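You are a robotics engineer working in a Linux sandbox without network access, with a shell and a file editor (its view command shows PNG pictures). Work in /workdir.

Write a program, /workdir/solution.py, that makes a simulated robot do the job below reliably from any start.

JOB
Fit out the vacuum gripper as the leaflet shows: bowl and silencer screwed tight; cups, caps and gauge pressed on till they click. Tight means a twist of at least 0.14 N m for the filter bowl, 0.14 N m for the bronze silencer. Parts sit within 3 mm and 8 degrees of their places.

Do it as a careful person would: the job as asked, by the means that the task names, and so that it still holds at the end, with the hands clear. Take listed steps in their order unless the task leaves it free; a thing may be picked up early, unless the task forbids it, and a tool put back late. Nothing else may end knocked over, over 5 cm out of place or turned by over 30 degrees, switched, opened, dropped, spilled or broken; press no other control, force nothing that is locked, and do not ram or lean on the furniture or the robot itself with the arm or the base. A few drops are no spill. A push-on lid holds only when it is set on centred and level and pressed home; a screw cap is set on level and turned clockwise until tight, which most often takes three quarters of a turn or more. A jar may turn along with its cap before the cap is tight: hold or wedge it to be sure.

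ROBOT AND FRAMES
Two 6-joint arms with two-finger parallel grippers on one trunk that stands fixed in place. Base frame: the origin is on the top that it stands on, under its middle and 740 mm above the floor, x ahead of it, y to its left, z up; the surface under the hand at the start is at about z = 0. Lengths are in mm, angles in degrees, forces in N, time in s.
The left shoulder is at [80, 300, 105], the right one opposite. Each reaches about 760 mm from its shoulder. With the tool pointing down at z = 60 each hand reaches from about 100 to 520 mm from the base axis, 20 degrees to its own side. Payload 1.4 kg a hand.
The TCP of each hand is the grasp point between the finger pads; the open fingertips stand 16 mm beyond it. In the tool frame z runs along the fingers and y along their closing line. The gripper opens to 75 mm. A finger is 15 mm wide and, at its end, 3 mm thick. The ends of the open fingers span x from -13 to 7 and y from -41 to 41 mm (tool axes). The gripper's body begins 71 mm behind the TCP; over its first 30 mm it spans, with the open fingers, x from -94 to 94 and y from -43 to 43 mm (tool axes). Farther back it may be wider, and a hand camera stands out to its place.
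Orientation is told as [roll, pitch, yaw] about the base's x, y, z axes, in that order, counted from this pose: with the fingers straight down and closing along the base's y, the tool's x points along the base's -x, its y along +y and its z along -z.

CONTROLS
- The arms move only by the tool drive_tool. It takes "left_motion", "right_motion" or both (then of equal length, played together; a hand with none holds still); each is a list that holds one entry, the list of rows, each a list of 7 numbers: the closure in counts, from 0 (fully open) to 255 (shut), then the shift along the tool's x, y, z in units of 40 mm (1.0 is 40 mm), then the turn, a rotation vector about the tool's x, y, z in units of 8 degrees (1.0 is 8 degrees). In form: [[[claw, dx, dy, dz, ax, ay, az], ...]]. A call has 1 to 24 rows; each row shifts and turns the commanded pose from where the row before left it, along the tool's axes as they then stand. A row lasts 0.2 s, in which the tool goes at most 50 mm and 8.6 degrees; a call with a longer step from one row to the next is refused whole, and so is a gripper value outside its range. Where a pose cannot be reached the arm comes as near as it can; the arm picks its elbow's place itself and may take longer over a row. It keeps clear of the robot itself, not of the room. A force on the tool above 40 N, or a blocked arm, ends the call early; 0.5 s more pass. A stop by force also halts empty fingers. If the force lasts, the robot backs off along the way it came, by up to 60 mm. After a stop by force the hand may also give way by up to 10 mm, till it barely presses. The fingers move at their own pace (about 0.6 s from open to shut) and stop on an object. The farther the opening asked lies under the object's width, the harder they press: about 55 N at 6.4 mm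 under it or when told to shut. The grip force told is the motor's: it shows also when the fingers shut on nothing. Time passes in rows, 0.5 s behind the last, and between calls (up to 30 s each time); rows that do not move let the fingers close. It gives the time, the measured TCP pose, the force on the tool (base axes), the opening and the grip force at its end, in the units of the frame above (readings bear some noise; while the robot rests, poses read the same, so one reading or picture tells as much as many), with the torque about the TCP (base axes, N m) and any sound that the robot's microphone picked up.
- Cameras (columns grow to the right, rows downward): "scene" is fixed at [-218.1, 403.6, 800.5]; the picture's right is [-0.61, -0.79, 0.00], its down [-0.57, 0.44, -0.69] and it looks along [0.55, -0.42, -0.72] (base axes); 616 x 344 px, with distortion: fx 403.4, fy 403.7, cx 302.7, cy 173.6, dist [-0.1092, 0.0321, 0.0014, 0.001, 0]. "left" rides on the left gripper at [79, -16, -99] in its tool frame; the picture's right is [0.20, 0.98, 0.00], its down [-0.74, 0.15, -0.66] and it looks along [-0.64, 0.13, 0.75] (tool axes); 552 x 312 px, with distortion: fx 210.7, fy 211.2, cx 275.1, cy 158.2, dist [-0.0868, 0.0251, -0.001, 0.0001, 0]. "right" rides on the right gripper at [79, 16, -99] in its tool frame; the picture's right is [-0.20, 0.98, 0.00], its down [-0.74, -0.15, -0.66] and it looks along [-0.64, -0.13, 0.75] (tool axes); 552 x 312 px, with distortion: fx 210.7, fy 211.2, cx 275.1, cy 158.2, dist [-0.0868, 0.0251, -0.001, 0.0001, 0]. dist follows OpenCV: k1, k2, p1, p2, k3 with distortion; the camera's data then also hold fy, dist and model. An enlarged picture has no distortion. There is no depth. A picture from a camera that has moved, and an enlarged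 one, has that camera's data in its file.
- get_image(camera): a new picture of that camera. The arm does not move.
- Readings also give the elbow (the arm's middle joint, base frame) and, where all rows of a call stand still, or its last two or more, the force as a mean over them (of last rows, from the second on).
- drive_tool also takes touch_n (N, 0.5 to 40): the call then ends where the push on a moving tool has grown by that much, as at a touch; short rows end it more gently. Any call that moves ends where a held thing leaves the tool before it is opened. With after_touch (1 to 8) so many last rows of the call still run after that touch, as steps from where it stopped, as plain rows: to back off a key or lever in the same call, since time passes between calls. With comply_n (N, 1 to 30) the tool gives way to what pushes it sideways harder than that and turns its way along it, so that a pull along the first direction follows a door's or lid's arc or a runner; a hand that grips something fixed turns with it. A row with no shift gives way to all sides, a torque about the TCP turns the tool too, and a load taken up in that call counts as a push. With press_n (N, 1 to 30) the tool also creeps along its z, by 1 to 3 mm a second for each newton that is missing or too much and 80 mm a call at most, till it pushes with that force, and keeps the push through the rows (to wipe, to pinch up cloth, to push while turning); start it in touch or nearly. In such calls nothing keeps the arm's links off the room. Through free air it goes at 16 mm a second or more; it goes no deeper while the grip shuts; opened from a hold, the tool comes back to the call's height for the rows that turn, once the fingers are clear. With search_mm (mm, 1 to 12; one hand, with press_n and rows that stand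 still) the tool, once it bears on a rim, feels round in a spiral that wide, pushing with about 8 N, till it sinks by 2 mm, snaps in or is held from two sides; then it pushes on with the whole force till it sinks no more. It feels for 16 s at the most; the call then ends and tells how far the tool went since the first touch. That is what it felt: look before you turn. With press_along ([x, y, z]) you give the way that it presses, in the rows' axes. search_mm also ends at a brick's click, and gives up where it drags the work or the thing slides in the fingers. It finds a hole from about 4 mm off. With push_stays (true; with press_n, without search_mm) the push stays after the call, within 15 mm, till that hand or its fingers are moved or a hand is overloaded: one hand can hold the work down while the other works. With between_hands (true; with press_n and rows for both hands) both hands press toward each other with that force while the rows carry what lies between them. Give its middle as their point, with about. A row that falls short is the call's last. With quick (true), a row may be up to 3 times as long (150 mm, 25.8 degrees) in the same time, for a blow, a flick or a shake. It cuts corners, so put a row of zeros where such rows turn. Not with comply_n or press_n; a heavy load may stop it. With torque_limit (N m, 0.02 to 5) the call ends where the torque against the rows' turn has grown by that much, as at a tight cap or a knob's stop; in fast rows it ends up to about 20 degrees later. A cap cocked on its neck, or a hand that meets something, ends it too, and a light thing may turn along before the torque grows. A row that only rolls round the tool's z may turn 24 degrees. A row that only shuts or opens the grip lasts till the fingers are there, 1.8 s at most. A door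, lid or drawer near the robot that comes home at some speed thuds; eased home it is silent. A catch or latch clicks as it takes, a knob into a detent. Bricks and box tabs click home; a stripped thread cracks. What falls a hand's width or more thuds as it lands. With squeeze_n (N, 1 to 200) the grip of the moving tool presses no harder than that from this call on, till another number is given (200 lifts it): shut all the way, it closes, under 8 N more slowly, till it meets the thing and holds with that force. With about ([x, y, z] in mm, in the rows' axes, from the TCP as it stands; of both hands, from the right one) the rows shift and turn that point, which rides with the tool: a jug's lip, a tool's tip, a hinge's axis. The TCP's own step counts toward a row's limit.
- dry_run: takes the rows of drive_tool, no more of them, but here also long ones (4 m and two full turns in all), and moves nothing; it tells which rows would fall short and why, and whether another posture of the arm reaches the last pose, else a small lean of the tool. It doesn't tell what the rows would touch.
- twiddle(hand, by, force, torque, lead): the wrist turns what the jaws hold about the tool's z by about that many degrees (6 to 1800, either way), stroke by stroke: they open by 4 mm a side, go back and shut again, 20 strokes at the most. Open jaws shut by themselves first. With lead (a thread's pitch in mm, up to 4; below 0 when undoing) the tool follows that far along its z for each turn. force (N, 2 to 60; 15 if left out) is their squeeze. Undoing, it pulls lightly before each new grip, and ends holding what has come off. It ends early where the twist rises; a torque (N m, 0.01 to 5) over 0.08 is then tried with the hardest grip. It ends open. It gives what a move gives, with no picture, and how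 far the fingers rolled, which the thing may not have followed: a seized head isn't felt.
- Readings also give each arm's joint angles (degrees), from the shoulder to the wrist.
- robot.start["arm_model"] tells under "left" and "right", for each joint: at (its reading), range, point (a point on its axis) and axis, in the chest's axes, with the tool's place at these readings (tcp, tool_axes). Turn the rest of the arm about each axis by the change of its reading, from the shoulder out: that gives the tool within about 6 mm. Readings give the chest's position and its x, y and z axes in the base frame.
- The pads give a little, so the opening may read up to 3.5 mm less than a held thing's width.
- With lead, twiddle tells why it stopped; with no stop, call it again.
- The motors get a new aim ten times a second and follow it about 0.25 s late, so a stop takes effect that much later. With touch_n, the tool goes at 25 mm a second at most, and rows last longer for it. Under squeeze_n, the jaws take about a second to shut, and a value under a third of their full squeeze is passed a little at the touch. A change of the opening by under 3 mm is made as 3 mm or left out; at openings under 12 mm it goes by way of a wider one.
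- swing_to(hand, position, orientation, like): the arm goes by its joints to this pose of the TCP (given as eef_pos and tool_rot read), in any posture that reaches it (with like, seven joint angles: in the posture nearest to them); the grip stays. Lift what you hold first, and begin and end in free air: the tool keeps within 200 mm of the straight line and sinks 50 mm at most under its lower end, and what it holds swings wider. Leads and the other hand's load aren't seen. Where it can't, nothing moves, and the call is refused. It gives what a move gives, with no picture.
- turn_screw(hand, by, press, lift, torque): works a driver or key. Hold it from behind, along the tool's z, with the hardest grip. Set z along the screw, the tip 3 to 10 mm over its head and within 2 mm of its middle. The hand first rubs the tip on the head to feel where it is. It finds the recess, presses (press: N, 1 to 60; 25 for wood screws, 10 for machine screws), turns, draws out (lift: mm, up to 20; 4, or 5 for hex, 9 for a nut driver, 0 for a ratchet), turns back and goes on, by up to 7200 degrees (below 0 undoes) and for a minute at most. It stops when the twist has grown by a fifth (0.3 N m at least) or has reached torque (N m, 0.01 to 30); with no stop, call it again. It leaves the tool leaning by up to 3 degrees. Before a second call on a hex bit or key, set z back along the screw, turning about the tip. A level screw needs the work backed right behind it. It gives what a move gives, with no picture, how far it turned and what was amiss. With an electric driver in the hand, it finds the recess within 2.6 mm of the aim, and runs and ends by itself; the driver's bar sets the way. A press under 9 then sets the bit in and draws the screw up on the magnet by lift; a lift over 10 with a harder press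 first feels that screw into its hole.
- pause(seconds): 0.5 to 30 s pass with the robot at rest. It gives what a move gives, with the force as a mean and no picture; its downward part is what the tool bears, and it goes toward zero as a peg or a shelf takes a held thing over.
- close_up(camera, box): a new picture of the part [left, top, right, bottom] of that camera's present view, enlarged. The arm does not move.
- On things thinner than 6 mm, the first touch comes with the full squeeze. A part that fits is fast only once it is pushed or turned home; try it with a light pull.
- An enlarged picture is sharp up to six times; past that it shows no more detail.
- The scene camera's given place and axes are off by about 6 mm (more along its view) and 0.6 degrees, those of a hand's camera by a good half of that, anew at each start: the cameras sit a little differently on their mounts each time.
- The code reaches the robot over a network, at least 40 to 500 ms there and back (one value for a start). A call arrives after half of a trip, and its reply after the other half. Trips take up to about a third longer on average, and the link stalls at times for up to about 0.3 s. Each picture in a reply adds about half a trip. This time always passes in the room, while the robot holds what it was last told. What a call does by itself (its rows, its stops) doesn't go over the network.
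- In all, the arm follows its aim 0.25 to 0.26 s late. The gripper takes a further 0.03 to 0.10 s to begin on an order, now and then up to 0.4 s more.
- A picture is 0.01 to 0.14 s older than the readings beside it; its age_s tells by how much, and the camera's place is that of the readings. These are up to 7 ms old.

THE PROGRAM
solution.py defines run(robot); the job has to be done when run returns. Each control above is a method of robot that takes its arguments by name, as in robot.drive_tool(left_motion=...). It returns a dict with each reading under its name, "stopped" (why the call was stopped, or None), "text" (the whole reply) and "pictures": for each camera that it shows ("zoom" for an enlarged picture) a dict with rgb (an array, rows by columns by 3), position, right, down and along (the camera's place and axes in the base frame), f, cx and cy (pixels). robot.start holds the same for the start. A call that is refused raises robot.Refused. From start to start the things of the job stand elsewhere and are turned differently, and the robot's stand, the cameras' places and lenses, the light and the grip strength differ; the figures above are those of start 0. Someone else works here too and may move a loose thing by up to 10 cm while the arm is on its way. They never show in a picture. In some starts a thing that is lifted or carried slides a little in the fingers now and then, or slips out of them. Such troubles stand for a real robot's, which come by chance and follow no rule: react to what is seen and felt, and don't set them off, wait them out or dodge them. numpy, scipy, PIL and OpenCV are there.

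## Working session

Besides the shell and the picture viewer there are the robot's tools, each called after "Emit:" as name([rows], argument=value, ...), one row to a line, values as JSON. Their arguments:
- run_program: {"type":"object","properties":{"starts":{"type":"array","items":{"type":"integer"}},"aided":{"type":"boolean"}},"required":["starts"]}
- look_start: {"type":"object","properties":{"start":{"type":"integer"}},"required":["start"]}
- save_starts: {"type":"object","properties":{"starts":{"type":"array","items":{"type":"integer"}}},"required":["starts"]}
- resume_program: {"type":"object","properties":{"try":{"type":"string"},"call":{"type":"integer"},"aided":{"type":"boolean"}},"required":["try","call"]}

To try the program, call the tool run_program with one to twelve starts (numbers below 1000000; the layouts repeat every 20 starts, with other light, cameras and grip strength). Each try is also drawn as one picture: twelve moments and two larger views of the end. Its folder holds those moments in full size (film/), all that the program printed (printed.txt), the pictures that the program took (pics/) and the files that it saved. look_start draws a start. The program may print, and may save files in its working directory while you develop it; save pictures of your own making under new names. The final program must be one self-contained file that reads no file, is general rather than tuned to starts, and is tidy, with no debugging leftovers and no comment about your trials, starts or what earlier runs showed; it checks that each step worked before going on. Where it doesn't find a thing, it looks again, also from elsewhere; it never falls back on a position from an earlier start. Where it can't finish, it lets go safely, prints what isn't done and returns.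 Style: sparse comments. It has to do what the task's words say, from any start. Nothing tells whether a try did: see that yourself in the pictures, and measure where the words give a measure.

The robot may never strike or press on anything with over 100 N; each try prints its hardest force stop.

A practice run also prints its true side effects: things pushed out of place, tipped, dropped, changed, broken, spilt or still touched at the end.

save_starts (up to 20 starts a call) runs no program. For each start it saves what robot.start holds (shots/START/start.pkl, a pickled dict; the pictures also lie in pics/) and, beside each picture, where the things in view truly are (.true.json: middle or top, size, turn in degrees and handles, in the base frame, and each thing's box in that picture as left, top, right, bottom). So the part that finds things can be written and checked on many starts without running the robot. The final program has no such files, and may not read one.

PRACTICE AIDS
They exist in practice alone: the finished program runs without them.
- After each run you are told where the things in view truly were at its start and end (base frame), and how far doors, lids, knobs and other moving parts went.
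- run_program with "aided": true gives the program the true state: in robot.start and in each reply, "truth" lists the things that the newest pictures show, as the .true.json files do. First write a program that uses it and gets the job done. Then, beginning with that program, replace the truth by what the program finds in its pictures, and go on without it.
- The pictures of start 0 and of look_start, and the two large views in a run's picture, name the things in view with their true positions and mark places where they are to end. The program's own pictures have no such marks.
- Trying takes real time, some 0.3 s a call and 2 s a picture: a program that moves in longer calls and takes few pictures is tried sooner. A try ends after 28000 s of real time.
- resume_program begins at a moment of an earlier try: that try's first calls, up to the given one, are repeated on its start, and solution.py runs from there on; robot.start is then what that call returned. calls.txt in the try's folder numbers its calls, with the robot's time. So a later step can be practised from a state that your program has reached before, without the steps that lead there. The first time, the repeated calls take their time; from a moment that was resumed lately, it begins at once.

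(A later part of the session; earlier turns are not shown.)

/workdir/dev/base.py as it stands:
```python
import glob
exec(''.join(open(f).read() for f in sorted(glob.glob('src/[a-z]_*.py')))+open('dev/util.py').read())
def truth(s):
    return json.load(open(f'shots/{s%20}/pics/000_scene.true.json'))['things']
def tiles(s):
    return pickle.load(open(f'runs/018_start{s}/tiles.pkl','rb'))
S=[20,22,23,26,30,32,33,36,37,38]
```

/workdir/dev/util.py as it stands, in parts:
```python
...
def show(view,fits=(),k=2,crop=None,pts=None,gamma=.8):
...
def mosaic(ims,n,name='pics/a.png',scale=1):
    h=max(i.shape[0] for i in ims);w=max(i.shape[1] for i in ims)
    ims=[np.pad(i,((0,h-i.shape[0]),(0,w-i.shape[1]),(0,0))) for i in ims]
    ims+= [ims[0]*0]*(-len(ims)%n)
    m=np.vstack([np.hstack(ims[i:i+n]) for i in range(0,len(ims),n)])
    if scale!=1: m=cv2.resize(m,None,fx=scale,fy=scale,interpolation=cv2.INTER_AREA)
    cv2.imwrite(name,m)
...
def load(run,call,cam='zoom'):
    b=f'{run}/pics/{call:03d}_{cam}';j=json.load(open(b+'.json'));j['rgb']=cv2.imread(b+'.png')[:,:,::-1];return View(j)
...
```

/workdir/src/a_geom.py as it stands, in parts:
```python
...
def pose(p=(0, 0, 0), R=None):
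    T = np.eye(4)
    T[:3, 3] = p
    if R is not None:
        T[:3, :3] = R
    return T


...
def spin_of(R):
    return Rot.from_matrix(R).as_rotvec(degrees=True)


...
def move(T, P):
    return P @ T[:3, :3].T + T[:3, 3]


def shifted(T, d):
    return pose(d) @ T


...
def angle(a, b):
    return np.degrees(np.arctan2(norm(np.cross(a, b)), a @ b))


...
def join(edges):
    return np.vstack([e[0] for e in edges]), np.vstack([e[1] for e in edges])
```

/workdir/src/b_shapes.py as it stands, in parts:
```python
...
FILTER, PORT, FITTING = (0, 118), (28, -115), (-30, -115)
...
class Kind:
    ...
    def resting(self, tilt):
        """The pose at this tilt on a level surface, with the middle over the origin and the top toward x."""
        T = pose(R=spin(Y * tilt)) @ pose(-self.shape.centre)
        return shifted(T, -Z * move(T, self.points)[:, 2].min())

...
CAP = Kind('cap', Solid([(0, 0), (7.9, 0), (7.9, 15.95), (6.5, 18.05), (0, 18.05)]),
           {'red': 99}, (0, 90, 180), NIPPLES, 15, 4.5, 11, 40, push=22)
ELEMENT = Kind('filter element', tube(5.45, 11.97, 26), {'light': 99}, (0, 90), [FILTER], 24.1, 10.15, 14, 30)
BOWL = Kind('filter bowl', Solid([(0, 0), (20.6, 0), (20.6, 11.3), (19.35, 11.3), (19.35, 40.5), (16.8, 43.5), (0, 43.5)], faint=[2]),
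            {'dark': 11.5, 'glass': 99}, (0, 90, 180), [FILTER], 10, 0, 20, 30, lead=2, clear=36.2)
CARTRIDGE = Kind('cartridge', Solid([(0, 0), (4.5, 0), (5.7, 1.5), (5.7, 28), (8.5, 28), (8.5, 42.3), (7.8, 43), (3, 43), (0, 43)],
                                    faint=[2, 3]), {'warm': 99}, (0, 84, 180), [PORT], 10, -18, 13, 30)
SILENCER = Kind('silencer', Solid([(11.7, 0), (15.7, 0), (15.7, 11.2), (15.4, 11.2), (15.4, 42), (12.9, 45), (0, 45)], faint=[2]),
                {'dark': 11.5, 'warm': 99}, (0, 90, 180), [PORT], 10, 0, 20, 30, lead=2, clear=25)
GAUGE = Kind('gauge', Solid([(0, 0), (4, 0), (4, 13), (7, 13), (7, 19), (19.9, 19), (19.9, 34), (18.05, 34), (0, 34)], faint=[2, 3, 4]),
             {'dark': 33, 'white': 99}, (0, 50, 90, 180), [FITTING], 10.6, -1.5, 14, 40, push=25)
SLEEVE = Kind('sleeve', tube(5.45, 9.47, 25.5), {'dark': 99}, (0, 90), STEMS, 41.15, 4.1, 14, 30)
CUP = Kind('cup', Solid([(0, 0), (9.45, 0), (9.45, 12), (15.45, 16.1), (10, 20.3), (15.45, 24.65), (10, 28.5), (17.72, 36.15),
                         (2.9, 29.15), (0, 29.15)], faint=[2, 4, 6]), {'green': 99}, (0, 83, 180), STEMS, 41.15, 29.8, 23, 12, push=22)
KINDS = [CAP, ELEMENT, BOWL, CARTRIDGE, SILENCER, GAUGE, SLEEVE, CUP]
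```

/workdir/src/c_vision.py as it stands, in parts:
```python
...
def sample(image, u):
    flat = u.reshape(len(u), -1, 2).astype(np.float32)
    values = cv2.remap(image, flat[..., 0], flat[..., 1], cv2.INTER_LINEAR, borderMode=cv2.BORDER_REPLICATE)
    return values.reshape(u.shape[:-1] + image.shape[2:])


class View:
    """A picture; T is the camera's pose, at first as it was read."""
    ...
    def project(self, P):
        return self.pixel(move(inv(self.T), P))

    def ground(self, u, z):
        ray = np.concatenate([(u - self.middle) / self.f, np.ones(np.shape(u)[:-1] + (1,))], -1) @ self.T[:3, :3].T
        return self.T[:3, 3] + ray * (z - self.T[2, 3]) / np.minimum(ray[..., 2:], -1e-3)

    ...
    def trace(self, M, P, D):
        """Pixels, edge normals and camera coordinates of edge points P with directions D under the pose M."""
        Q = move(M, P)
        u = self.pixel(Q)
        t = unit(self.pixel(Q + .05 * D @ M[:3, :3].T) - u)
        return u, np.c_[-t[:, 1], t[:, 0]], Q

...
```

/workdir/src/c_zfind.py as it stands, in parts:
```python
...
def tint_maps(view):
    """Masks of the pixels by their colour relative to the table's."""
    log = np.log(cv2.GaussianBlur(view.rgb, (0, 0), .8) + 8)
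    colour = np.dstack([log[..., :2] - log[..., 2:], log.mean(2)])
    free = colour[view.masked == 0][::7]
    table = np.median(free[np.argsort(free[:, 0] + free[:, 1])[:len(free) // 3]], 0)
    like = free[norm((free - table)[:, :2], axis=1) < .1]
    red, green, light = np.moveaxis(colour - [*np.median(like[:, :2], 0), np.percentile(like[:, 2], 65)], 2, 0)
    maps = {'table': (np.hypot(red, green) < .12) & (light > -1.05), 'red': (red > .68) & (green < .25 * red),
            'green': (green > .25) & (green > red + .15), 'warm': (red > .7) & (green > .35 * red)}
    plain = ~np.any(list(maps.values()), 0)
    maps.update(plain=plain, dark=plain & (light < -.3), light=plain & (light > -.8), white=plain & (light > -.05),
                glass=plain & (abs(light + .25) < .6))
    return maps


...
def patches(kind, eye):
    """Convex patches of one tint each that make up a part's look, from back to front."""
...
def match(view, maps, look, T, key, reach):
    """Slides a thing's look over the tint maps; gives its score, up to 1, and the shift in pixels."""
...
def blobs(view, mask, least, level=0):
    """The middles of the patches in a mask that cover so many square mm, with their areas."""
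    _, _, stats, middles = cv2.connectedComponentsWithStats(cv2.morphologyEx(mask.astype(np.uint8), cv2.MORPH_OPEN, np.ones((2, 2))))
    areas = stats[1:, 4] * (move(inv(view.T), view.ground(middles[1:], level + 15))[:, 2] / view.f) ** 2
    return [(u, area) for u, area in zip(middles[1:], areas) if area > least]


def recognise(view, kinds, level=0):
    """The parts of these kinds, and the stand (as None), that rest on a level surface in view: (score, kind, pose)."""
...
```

Emit:
run_program(starts=[43,58,59])

```text
start 43: the program ran to its end; ended at 128 s after 67 calls; force stops 0; side effects: none; picture: runs/019_start43/film.png
truly, at the start (base frame, mm): spacer sleeve middle [533.0, 53.0, 13.0], turned -88.0 degrees; spacer sleeve middle [284.0, 236.0, 13.0], turned 179.0 degrees; spacer sleeve middle [483.0, 287.0, 13.0], turned -85.0 degrees; filter element middle [219.0, -268.0, 13.0], turned -62.0 degrees; ejector cartridge middle [533.0, -308.0, 22.0], turned 87.0 degrees; suction cup middle [428.0, 291.0, 18.0], turned -59.0 degrees; suction cup middle [304.0, 33.0, 18.0], turned 110.0 degrees; suction cup middle [465.0, 4.0, 18.0], turned 60.0 degrees; suction cup middle [501.0, 170.0, 18.0], turned 128.0 degrees; blanking cap middle [526.0, -96.0, 9.0], turned 8.0 degrees; blanking cap middle [402.0, -341.0, 9.0], turned -92.0 degrees; filter bowl middle [298.0, -112.0, 22.0], turned -47.0 degrees; bronze silencer middle [380.0, -217.0, 16.0], turned 97.0 degrees; vacuum gauge middle [443.0, -261.0, 38.0], turned -102.0 degrees; parts stand middle [448.0, -237.0, 17.0], turned -102.0 degrees; gripper leaflet middle [672.0, 34.0, 133.0], turned -92.0 degrees
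truly, at the end (base frame, mm): spacer sleeve middle [533.0, 53.0, 13.0], turned -88.0 degrees; spacer sleeve middle [284.0, 236.0, 13.0], turned 179.0 degrees; spacer sleeve middle [270.0, 382.0, 13.0], turned -146.0 degrees; spacer sleeve middle [483.0, 287.0, 13.0], turned -85.0 degrees; filter element middle [219.0, -268.0, 13.0], turned -62.0 degrees; ejector cartridge middle [533.0, -308.0, 22.0], turned 87.0 degrees; suction cup middle [428.0, 291.0, 18.0], turned -59.0 degrees; suction cup middle [304.0, 33.0, 18.0], turned 110.0 degrees; suction cup middle [465.0, 4.0, 18.0], turned 60.0 degrees; suction cup middle [501.0, 170.0, 18.0], turned 128.0 degrees; blanking cap middle [526.0, -96.0, 9.0], turned 8.0 degrees; filter bowl middle [298.0, -112.0, 22.0], turned -47.0 degrees; bronze silencer middle [380.0, -217.0, 16.0], turned 97.0 degrees; vacuum gauge middle [443.0, -261.0, 38.0], turned -102.0 degrees; parts stand middle [448.0, -237.0, 17.0], turned -102.0 degrees; gripper leaflet middle [672.0, 34.0, 133.0], turned -92.0 degrees
manifold [386.   44.   -1.5] 0.828125
found [386.5  41.3  -1.6] 6
cal [383.2  53.8   1. ] 31
leaflet [576.   54.    0.   -0.    0.   -1.5] 0.875
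saved cal at call 35 t 70.4
      [38] manifold 0.00 0 [0. 0. 0. 0. 0. 0.]
      [57] manifold 0.00 0 [0. 0. 0. 0. 0. 0.]
missing [] cpu 29
saved seen at call 67 t 126.2

start 58: the program ran to its end; ended at 43 s after 84 calls; force stops 0; side effects: none; picture: runs/019_start58/film.png
truly, at the start (base frame, mm): spacer sleeve middle [448.0, 22.0, 13.0], turned 122.0 degrees; spacer sleeve middle [512.0, -199.0, 13.0], turned 47.0 degrees; spacer sleeve middle [329.0, 149.0, 13.0], turned 146.0 degrees; filter element middle [575.0, -454.0, 13.0], turned 160.0 degrees; ejector cartridge middle [487.0, -586.0, 22.0], turned 40.0 degrees; suction cup middle [195.0, -71.0, 18.0], turned 42.0 degrees; suction cup middle [486.0, -36.0, 18.0], turned -70.0 degrees; suction cup middle [380.0, 231.0, 18.0], turned 150.0 degrees; suction cup middle [208.0, 18.0, 18.0], turned -101.0 degrees; blanking cap middle [481.0, -253.0, 9.0], turned 37.0 degrees; blanking cap middle [419.0, -374.0, 9.0], turned -172.0 degrees; filter bowl middle [250.0, -281.0, 22.0], turned -35.0 degrees; bronze silencer middle [88.0, -461.0, 16.0], turned 11.0 degrees; vacuum gauge middle [426.0, -486.0, 38.0], turned -107.0 degrees; parts stand middle [433.0, -462.0, 17.0], turned -107.0 degrees; gripper leaflet middle [660.0, -184.0, 133.0], turned -95.0 degrees
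truly, at the end (base frame, mm): spacer sleeve middle [448.0, 22.0, 13.0], turned 122.0 degrees; spacer sleeve middle [405.0, -36.0, 13.0], turned -105.0 degrees; spacer sleeve middle [512.0, -199.0, 13.0], turned 47.0 degrees; filter element middle [575.0, -454.0, 13.0], turned 160.0 degrees; ejector cartridge middle [487.0, -586.0, 22.0], turned 40.0 degrees; suction cup middle [486.0, -36.0, 18.0], turned -70.0 degrees; suction cup middle [380.0, 231.0, 18.0], turned 150.0 degrees; blanking cap middle [481.0, -253.0, 9.0], turned 37.0 degrees; blanking cap middle [419.0, -374.0, 9.0], turned -172.0 degrees; filter bowl middle [250.0, -281.0, 22.0], turned -35.0 degrees; bronze silencer middle [88.0, -461.0, 16.0], turned 11.0 degrees; vacuum gauge middle [426.0, -486.0, 38.0], turned -107.0 degrees; parts stand middle [433.0, -462.0, 17.0], turned -107.0 degrees; gripper leaflet middle [660.0, -184.0, 133.0], turned -95.0 degrees
manifold [ 374. -180.   -3.] 0.84375
found [ 368.5 -198.    -1.7] 6
Traceback (most recent call last):
  File "solution.py", line 1294, in run
    try: main(robot)
         ~~~~^^^^^^^
  File "solution.py", line 1304, in main
    for a in b.arms: b.learn_arm(a)
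                     ~~~~~~~~~~~^^^
  File "solution.py", line 1016, in learn_arm
    self.reach(arm, pose(target + R @ unit(arm.mount()[:3, 3]) * 110, R))
    ~~~~~~~~~~^^^^^^^^^^^^^^^^^^^^^^^^^^^^^^^^^^^^^^^^^^^^^^^^^^^^^^^^^^^
  File "solution.py", line 952, in reach
    raise Trouble('no free way')
<run_path>.Trouble: no free way

start 59: the program ran to its end; ended at 227 s after 129 calls; force stops 0; side effects: none; picture: runs/019_start59/film.png
truly, at the start (base frame, mm): spacer sleeve middle [172.0, 169.0, 13.0], turned -175.0 degrees; spacer sleeve middle [245.0, 67.0, 13.0], turned 165.0 degrees; spacer sleeve middle [355.0, 220.0, 13.0], turned 164.0 degrees; spacer sleeve middle [487.0, 167.0, 13.0], turned -75.0 degrees; filter element middle [352.0, -234.0, 13.0], turned 63.0 degrees; ejector cartridge middle [201.0, -177.0, 22.0], turned -147.0 degrees; suction cup middle [449.0, 47.0, 18.0], turned -24.0 degrees; suction cup middle [119.0, 182.0, 18.0], turned -164.0 degrees; suction cup middle [177.0, 103.0, 18.0], turned -19.0 degrees; suction cup middle [462.0, 263.0, 18.0], turned -44.0 degrees; blanking cap middle [135.0, -45.0, 9.0], turned -118.0 degrees; blanking cap middle [257.0, 27.0, 9.0], turned 127.0 degrees; filter bowl middle [506.0, -392.0, 22.0], turned -98.0 degrees; bronze silencer middle [308.0, -351.0, 16.0], turned 55.0 degrees; vacuum gauge middle [446.0, -244.0, 38.0], turned -75.0 degrees; parts stand middle [439.0, -220.0, 17.0], turned -75.0 degrees
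truly, at the end (base frame, mm): spacer sleeve middle [172.0, 169.0, 13.0], turned -175.0 degrees; spacer sleeve middle [245.0, 67.0, 13.0], turned 165.0 degrees; spacer sleeve middle [355.0, 220.0, 13.0], turned 164.0 degrees; spacer sleeve middle [487.0, 167.0, 13.0], turned -75.0 degrees; filter element middle [352.0, -234.0, 13.0], turned 63.0 degrees; ejector cartridge middle [201.0, -177.0, 22.0], turned -147.0 degrees; suction cup middle [449.0, 47.0, 18.0], turned -24.0 degrees; suction cup middle [119.0, 182.0, 18.0], turned -164.0 degrees; suction cup middle [177.0, 103.0, 18.0], turned -19.0 degrees; suction cup middle [462.0, 263.0, 18.0], turned -44.0 degrees; blanking cap middle [135.0, -45.0, 9.0], turned -118.0 degrees; blanking cap middle [257.0, 27.0, 9.0], turned 127.0 degrees; filter bowl middle [506.0, -392.0, 22.0], turned -98.0 degrees; bronze silencer middle [308.0, -351.0, 16.0], turned 55.0 degrees; vacuum gauge middle [446.0, -244.0, 38.0], turned -75.0 degrees; parts stand middle [439.0, -220.0, 17.0], turned -75.0 degrees
manifold [346.   36.    1.5] 0.7109375
found [349.3  19.8   2.3] 6
cal [349.2  -4.3  -0.8] 28
leaflet [548.  14.   0.   0.   0.   0.] 0.875
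saved cal at call 32 t 62.1
      [35] manifold 0.00 0 [0. 0. 0. 0. 0. 0.]
      [42] manifold 0.00 0 [0. 0. 0. 0. 0. 0.]
      [84] manifold 0.00 0 [0. 0. 0. 0. 0. 0.]
      [90] manifold 0.00 0 [0. 0. 0. 0. 0. 0.]
      [109] manifold 0.00 0 [0. 0. 0. 0. 0. 0.]
missing ['gauge'] cpu 42
saved seen at call 129 t 226.6
```

```bash
cd /workdir; cat dev/m.py; cat > dev/cmp.py <<'E'
exec(open('dev/base.py').read())
NAMES={'blanking cap':CAP,'filter element':ELEMENT,'filter bowl':BOWL,'ejector cartridge':CARTRIDGE,'bronze silencer':SILENCER,'vacuum gauge':GAUGE,'spacer sleeve':SLEEVE,'suction cup':CUP}
for f in sys.argv[1:]:
    d=pickle.load(open(f,'rb'));s=int(f.split('start')[1].split('/')[0]);tr=truth(s);out=[]
    for k,T in d['loose']:
        k=KINDS[k];c=move(T,k.shape.centre);t=min([t for t in tr if NAMES.get(t['name']) is k],key=lambda t:norm(c-t['centre']))
        tilt=angle(T[:3,2],Z);e=np.round(c-t['centre']).astype(int)
        out.append(f"{k.name[-6:]} {e[0]},{e[1]}"+(f" tilt {tilt:.0f} dyaw {(np.degrees(np.arctan2(T[1,2],T[0,2]))-t['yaw']+180)%360-180:.0f}" if tilt>5 or t['tilt'] else ''))
    t=[t for t in tr if 'stand' in t['name']][0]
    print(s,' | '.join(out),'| stand',d['stand'] is not None and (np.round(d['stand'][:2,3]-t['centre'][:2]),round((spin_of(d['stand'][:3,:3])[2]-t['yaw']+90)%180-90)))
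E
python3 dev/cmp.py runs/019_start{43,59}/state_seen.pkl; python3 - <<'E'
exec(open('/workdir/dev/base.py').read())
f=sorted(glob.glob('runs/019_start59/n*_near.jpg')+glob.glob('runs/019_start59/n*_wide.jpg'))[:30]
mosaic([cv2.imread(x) for x in f],5,scale=.47)
E
```

```text
import sys,glob,cv2,numpy as np
exec(open('/workdir/dev/util.py').read())
run=glob.glob(f'/workdir/runs/{sys.argv[1]}*')[0];n=int(sys.argv[2]);sc=float(sys.argv[3]);fs=[]
for a in sys.argv[4:]:
    fs+=sorted(glob.glob(f'{run}/n{int(a):04d}_*.jpg') or glob.glob(f'{run}/pics/{int(a):03d}_*.png')) if a.isdigit() else sorted(glob.glob(f'{run}/{a}'))
mosaic([cv2.resize(cv2.imread(f),(828,472)) for f in fs],n,'/workdir/pics/a.png',sc)
43 tridge 4,1 | cap 5,-1 | gauge 5,6 | cap 0,7 tilt 180 dyaw -8 | cup -1,5 | sleeve -1,7 | cup -4,6 | lencer 5,3 tilt 90 dyaw 8 | r bowl 2,3 | lement 5,-1 | sleeve -8,4 | sleeve -6,3 | cup -6,6 | sleeve -6,7 | cup -2,1 | stand (array([6., 4.]), 2)
59 r bowl 7,-10 | cup 22,-6 | sleeve 20,-8 | cup 17,-7 | sleeve 21,-4 | lement 12,-6 | lencer 10,-7 tilt 90 dyaw 5 | sleeve 19,0 | tridge 12,-1 | cap 13,1 tilt 180 dyaw 118 | sleeve 15,-2 | cap 14,-2 tilt 180 dyaw -127 | cup 15,-1 | cup 15,1 | stand (array([13., -9.]), -5)
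```

View /workdir/pics/a.png

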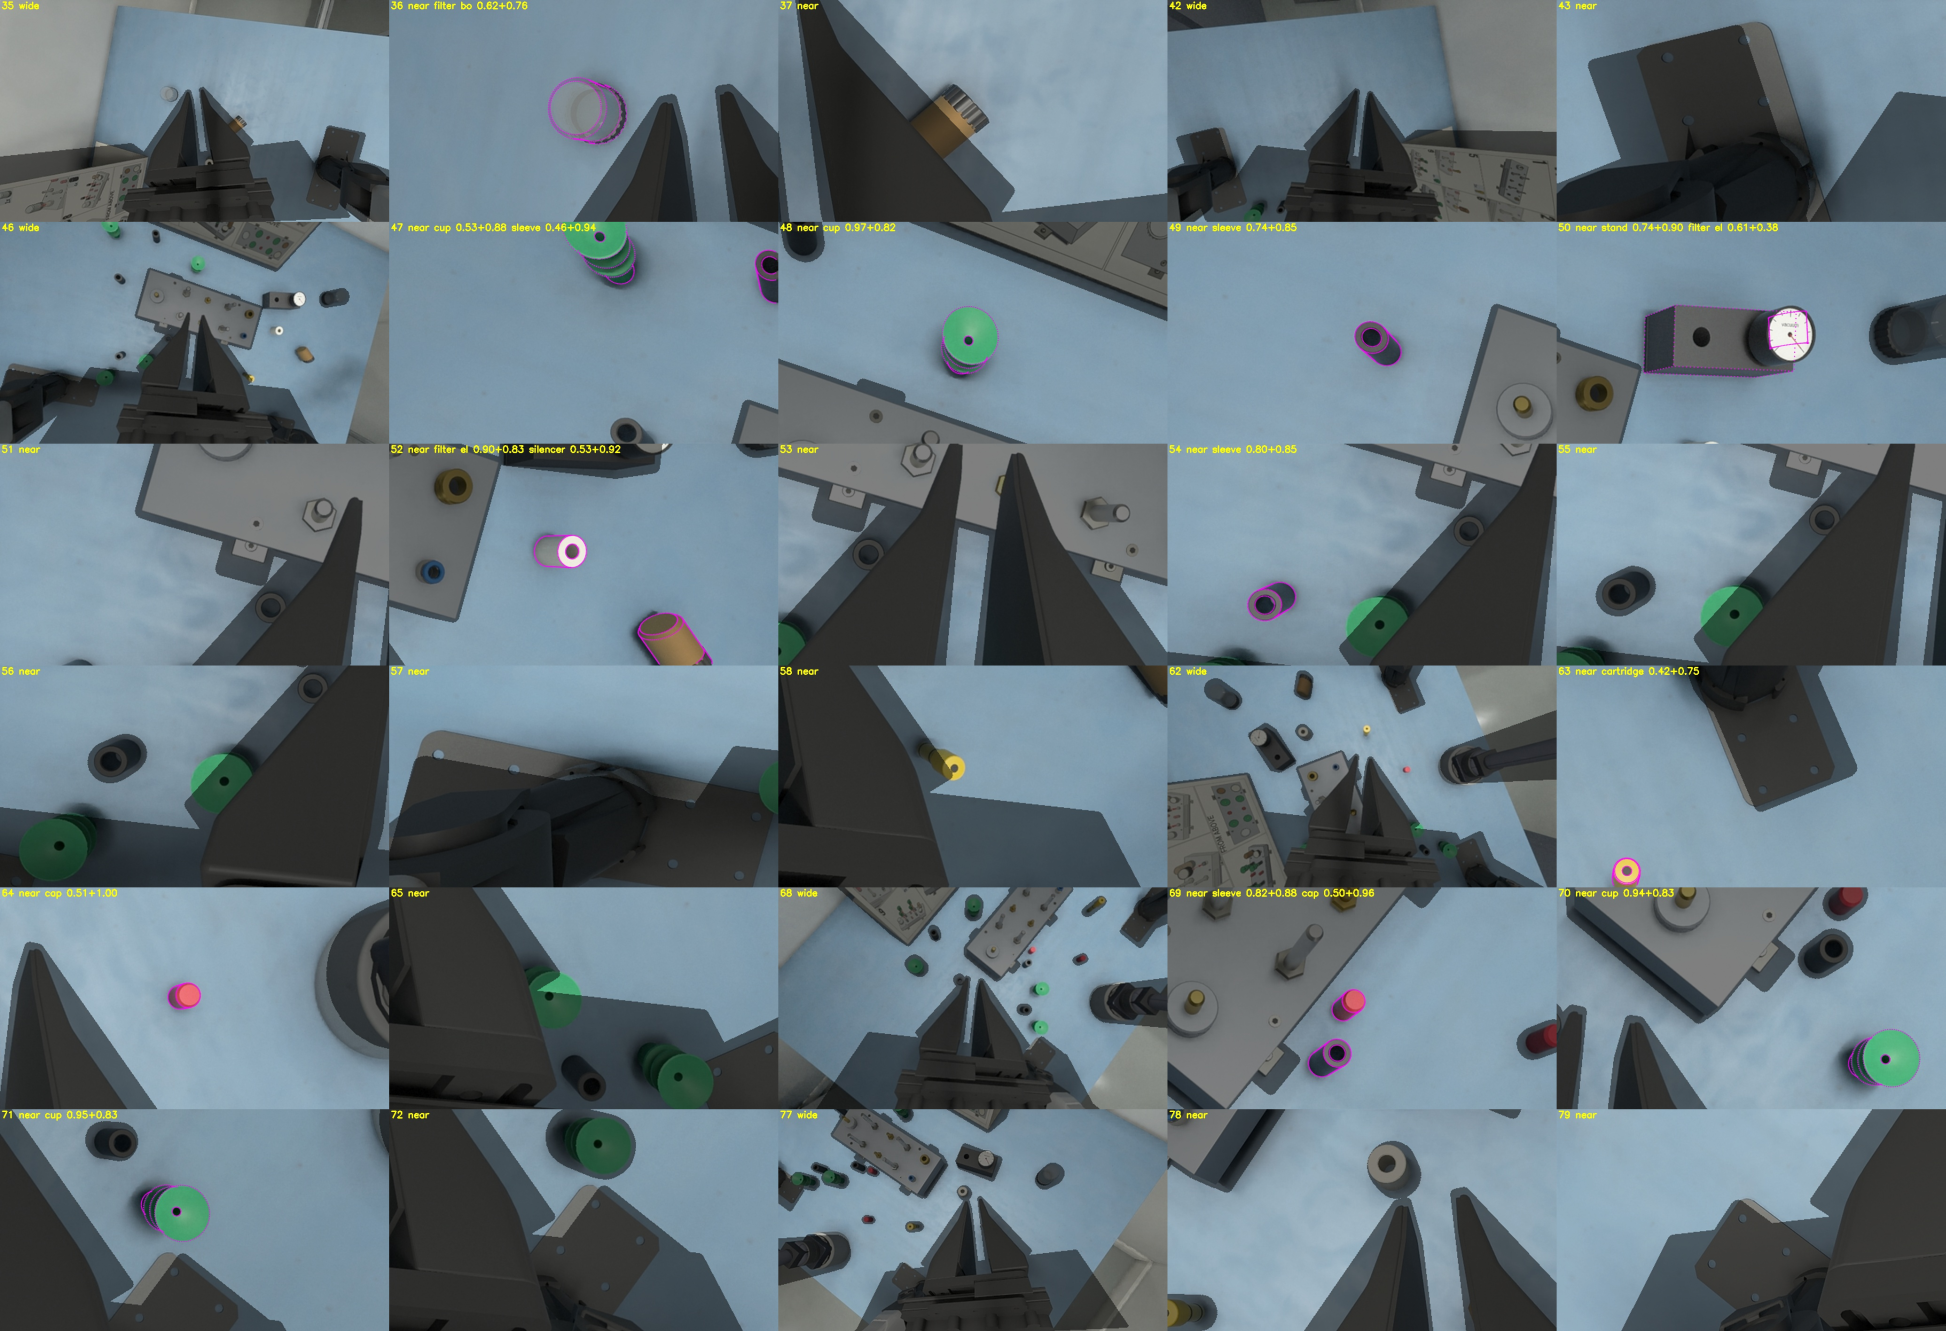

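```bash
cd /workdir; cat >> dev/util.py <<'E'
def vload(f):
    d=pickle.load(open(f,'rb'));T=d['T'];v=View(dict(rgb=d['rgb'],f=d['f'],cx=d['middle'][0],cy=d['middle'][1],position=T[:3,3],right=T[:3,0],down=T[:3,1],along=T[:3,2]))
    v.masked=np.unpackbits(d['masked'])[:v.masked.size].reshape(v.masked.shape);v.d=d;return v
def tintpic(v):
    m=tint_maps(v);im=np.zeros(v.rgb.shape,np.uint8);im[m['table']]=(120,60,0)
    im[m['plain']]=(110,110,110);im[m['dark']&~m['light']]=(0,0,0);im[m['dark']&m['light']]=(60,60,60);im[m['white']]=(255,255,255);im[m['white']&m['glass']]=(200,200,200)
    im[m['red']]=(0,0,255);im[m['green']]=(0,200,0);im[m['warm']]=(0,200,255);return im
E
python3 - <<'E'
s=open('/workdir/src/c_zfind.py').read()
s=s.replace("""'red': (red > .68) & (green < .25 * red),
            'green': (green > .25) & (green > red + .15), 'warm': (red > .7) & (green > .35 * red)}""","""'red': red > 2.4 * np.maximum(green, .08) + .25,
            'green': (green > .25) & (green > red + .15), 'warm': (red > .62) & (green > .3) & (red < 2.4 * green + .25)}""")
open('/workdir/src/c_zfind.py','w').write(s)
E
python3 - <<'E'
exec(open('/workdir/dev/base.py').read())
ims=[]
for f in ['59/v0036','59/v0050','59/v0052','59/v0064','59/v0069','59/v0063']:
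    v=vload(glob.glob(f'runs/019_start{f}_near.pkl')[0]);ims+=[show(v,k=1,gamma=1),tintpic(v)]
mosaic(ims,4,scale=.8)
for s in(43,59):
  for t in('cal','seen'): print(pickle.load(open(f'runs/019_start{s}/state_{t}.pkl','rb'))['x'].round(1))
E
```

```text
[383.6  53.9   1.2  -0.3  -0.7  -0.3   0.5   0.5   1.3   0.3   0.9   0.7   1.6   1.9  -2.7   0.1   0.3   0.    0.9  -0.1  -1.3  -0.6   0.   -4.5   0.3   0.9   0.8   2.3  -2.2   1.    0.    0.1   0.2]
[383.2  53.7   1.1  -0.3  -0.8  -0.2   0.5   0.5   1.1   0.3   0.9   0.7   1.6   1.9  -2.8   0.1   0.3   0.    0.9   0.   -1.2  -0.6   0.   -4.4   0.1   0.9   0.8   2.3  -2.1   0.6  -0.1   0.2   0.2]
[350.1  -3.3  -0.7   0.4   0.1  -2.3  -2.9  -1.5  -2.    0.6   0.9   0.8  -0.8   0.1   0.9  -0.1   0.   -0.1  -1.3  -0.3  -1.3  -1.6  -0.9  -0.4   0.5   0.8   0.7  -2.6   1.2  -2.4  -0.2  -0.1  -0. ]
[350.2  -1.8  -0.9   0.1  -0.1  -1.7  -3.4  -1.6  -2.6   0.6   0.9   0.7  -0.4   0.4   0.5  -0.1  -0.1  -0.2  -1.3   0.1  -1.7  -1.5  -1.   -0.1   0.5   0.8   0.7  -2.2   1.6  -2.7  -0.2  -0.   -0. ]
```

View /workdir/pics/a.png

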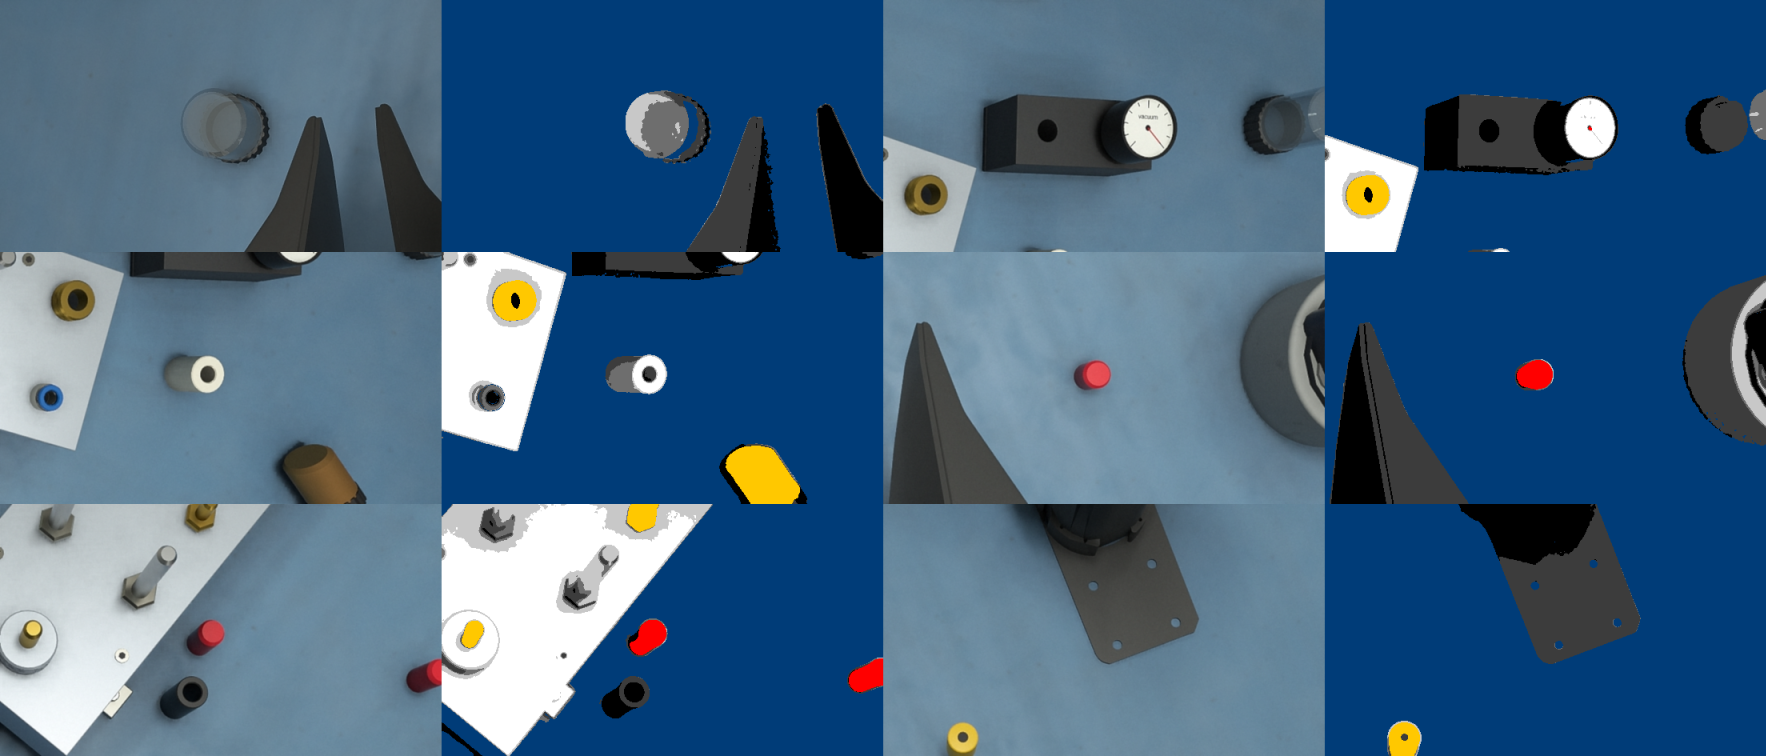

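```bash
cd /workdir; python3 - <<'E'
exec(open('/workdir/dev/base.py').read())
v=vload('runs/019_start59/v0050_near.pkl')
t=time.time();r=recognise(v,[GAUGE]);print(time.time()-t,[(f[0],f[4],angle(f[2][:3,2],Z)) for f in r])
m=tint_maps(v);print(blobs(v,m['white']&(v.masked==0),100),GAUGE.shape.bound**2)
print([(p[:,2].min(),p[:,2].max(),t) for p,t in patches(GAUGE,np.array([100,0,300]))])
E
```

```text
0.7348103523254395 [(np.float64(0.8066886154912494), np.float64(0.40668861549124935), np.float64(50.00000000000001))]
[(array([332.12, 160.15]), np.float64(1107.47784023156))] 685.01
[(np.float64(0.0), np.float64(0.0), 'dark'), (np.float64(0.0), np.float64(13.0), 'dark'), (np.float64(13.0), np.float64(13.0), 'dark'), (np.float64(13.0), np.float64(19.0), 'dark'), (np.float64(19.0), np.float64(19.0), 'dark'), (np.float64(19.0), np.float64(34.0), 'dark'), (np.float64(34.0), np.float64(34.0), 'white')]
```

```bash
cd /workdir; python3 - <<'E'
exec(open('/workdir/dev/base.py').read())
v=vload('runs/019_start59/v0050_near.pkl');k=GAUGE
tints=tint_maps(v);maps = {tint: ((m * 2. - 1) * (v.masked == 0)).astype(np.float32) for tint, m in tints.items()}
u=np.array([332.,160]);T=pose(Z*21)@k.resting(0);T=shifted(T,v.ground(u,38)-Z*38);print(T[:3,3],v.T[:3,3])
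look=patches(k,move(inv(T),v.T[:3,3]));r=int(.6*k.shape.bound*v.f/norm(T[:3,3]-v.T[:3,3]));print(r,match(v,maps,look,T,'white',r),match(v,maps,look,T,'white',2*r))
print(v.project(move(T,np.array([[0,0,17.],[0,0,34]]))))
E
```

```text
[ 465.69 -268.18   21.  ] [290.21  63.41 384.5 ]
22 (np.float64(0.4047364400305577), array([-22,   8])) (np.float64(0.9031321619556913), array([-32,   6]))
[[332.   160.  ]
 [363.16 152.9 ]]
```

```bash
cd /workdir; cat > dev/t20.py <<'E'
exec(open('dev/base.py').read())
L=pickle.load(open('runs/015_start21/log.pkl','rb'));N={k['n']:k for n,k,r in L if n=='note'}
R=np.arange(10,24,.1);Zs=np.arange(-3,50,.1);tot=0;ims=[]
for n,c in ((398,446),(401,450),(404,454),(407,457)):
    v=load('runs/015_start21',c);M=N[n]['M']@pose((*FILTER,5.7));soft=cv2.GaussianBlur(v.tone,(0,0),1.)
    H=np.zeros((len(Zs),len(R)));t=np.linspace(0,2*np.pi,120,endpoint=False);D=np.c_[-np.sin(t),np.cos(t),0*t]
    for i,z in enumerate(Zs):
        P=(R[:,None,None]*np.c_[np.cos(t),np.sin(t),0*t]+Z*z).reshape(-1,3);u,nn,_=v.trace(M,P,np.tile(D,(len(R),1)))
        g=norm(sample(soft,(u+nn).reshape(len(R),-1,2))-sample(soft,(u-nn).reshape(len(R),-1,2)),axis=-1);H[i]=(g/(g+.025)).mean(1)
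    tot=tot+H;ims.append(H)
ims.append(tot/4)
from scipy.ndimage import maximum_filter
H=ims[-1];pk=np.argwhere(H==maximum_filter(H,9));print([(round(R[j],1),round(Zs[i],1),round(H[i,j],2)) for i,j in sorted(pk,key=lambda p:-H[tuple(p)])[:12]])
mosaic([cv2.resize(cv2.applyColorMap(np.clip((h[::-1]-.15)*500,0,255).astype(np.uint8),cv2.COLORMAP_TURBO),None,fx=1.5,fy=1.2) for h in ims],5)
E
python3 dev/t20.py | sed 's/np.float64//g'
```

```text
[((19.4), (11.8), (0.63)), ((19.9), (13.5), (0.61)), ((16.3), (40.6), (0.59)), ((19.6), (41.6), (0.59)), ((18.1), (8.0), (0.56)), ((21.0), (1.1), (0.54)), ((22.1), (-1.1), (0.53)), ((21.6), (-2.3), (0.53)), ((17.0), (44.6), (0.5)), ((20.9), (12.1), (0.48)), ((21.4), (7.7), (0.48)), ((22.6), (5.2), (0.48))]
```

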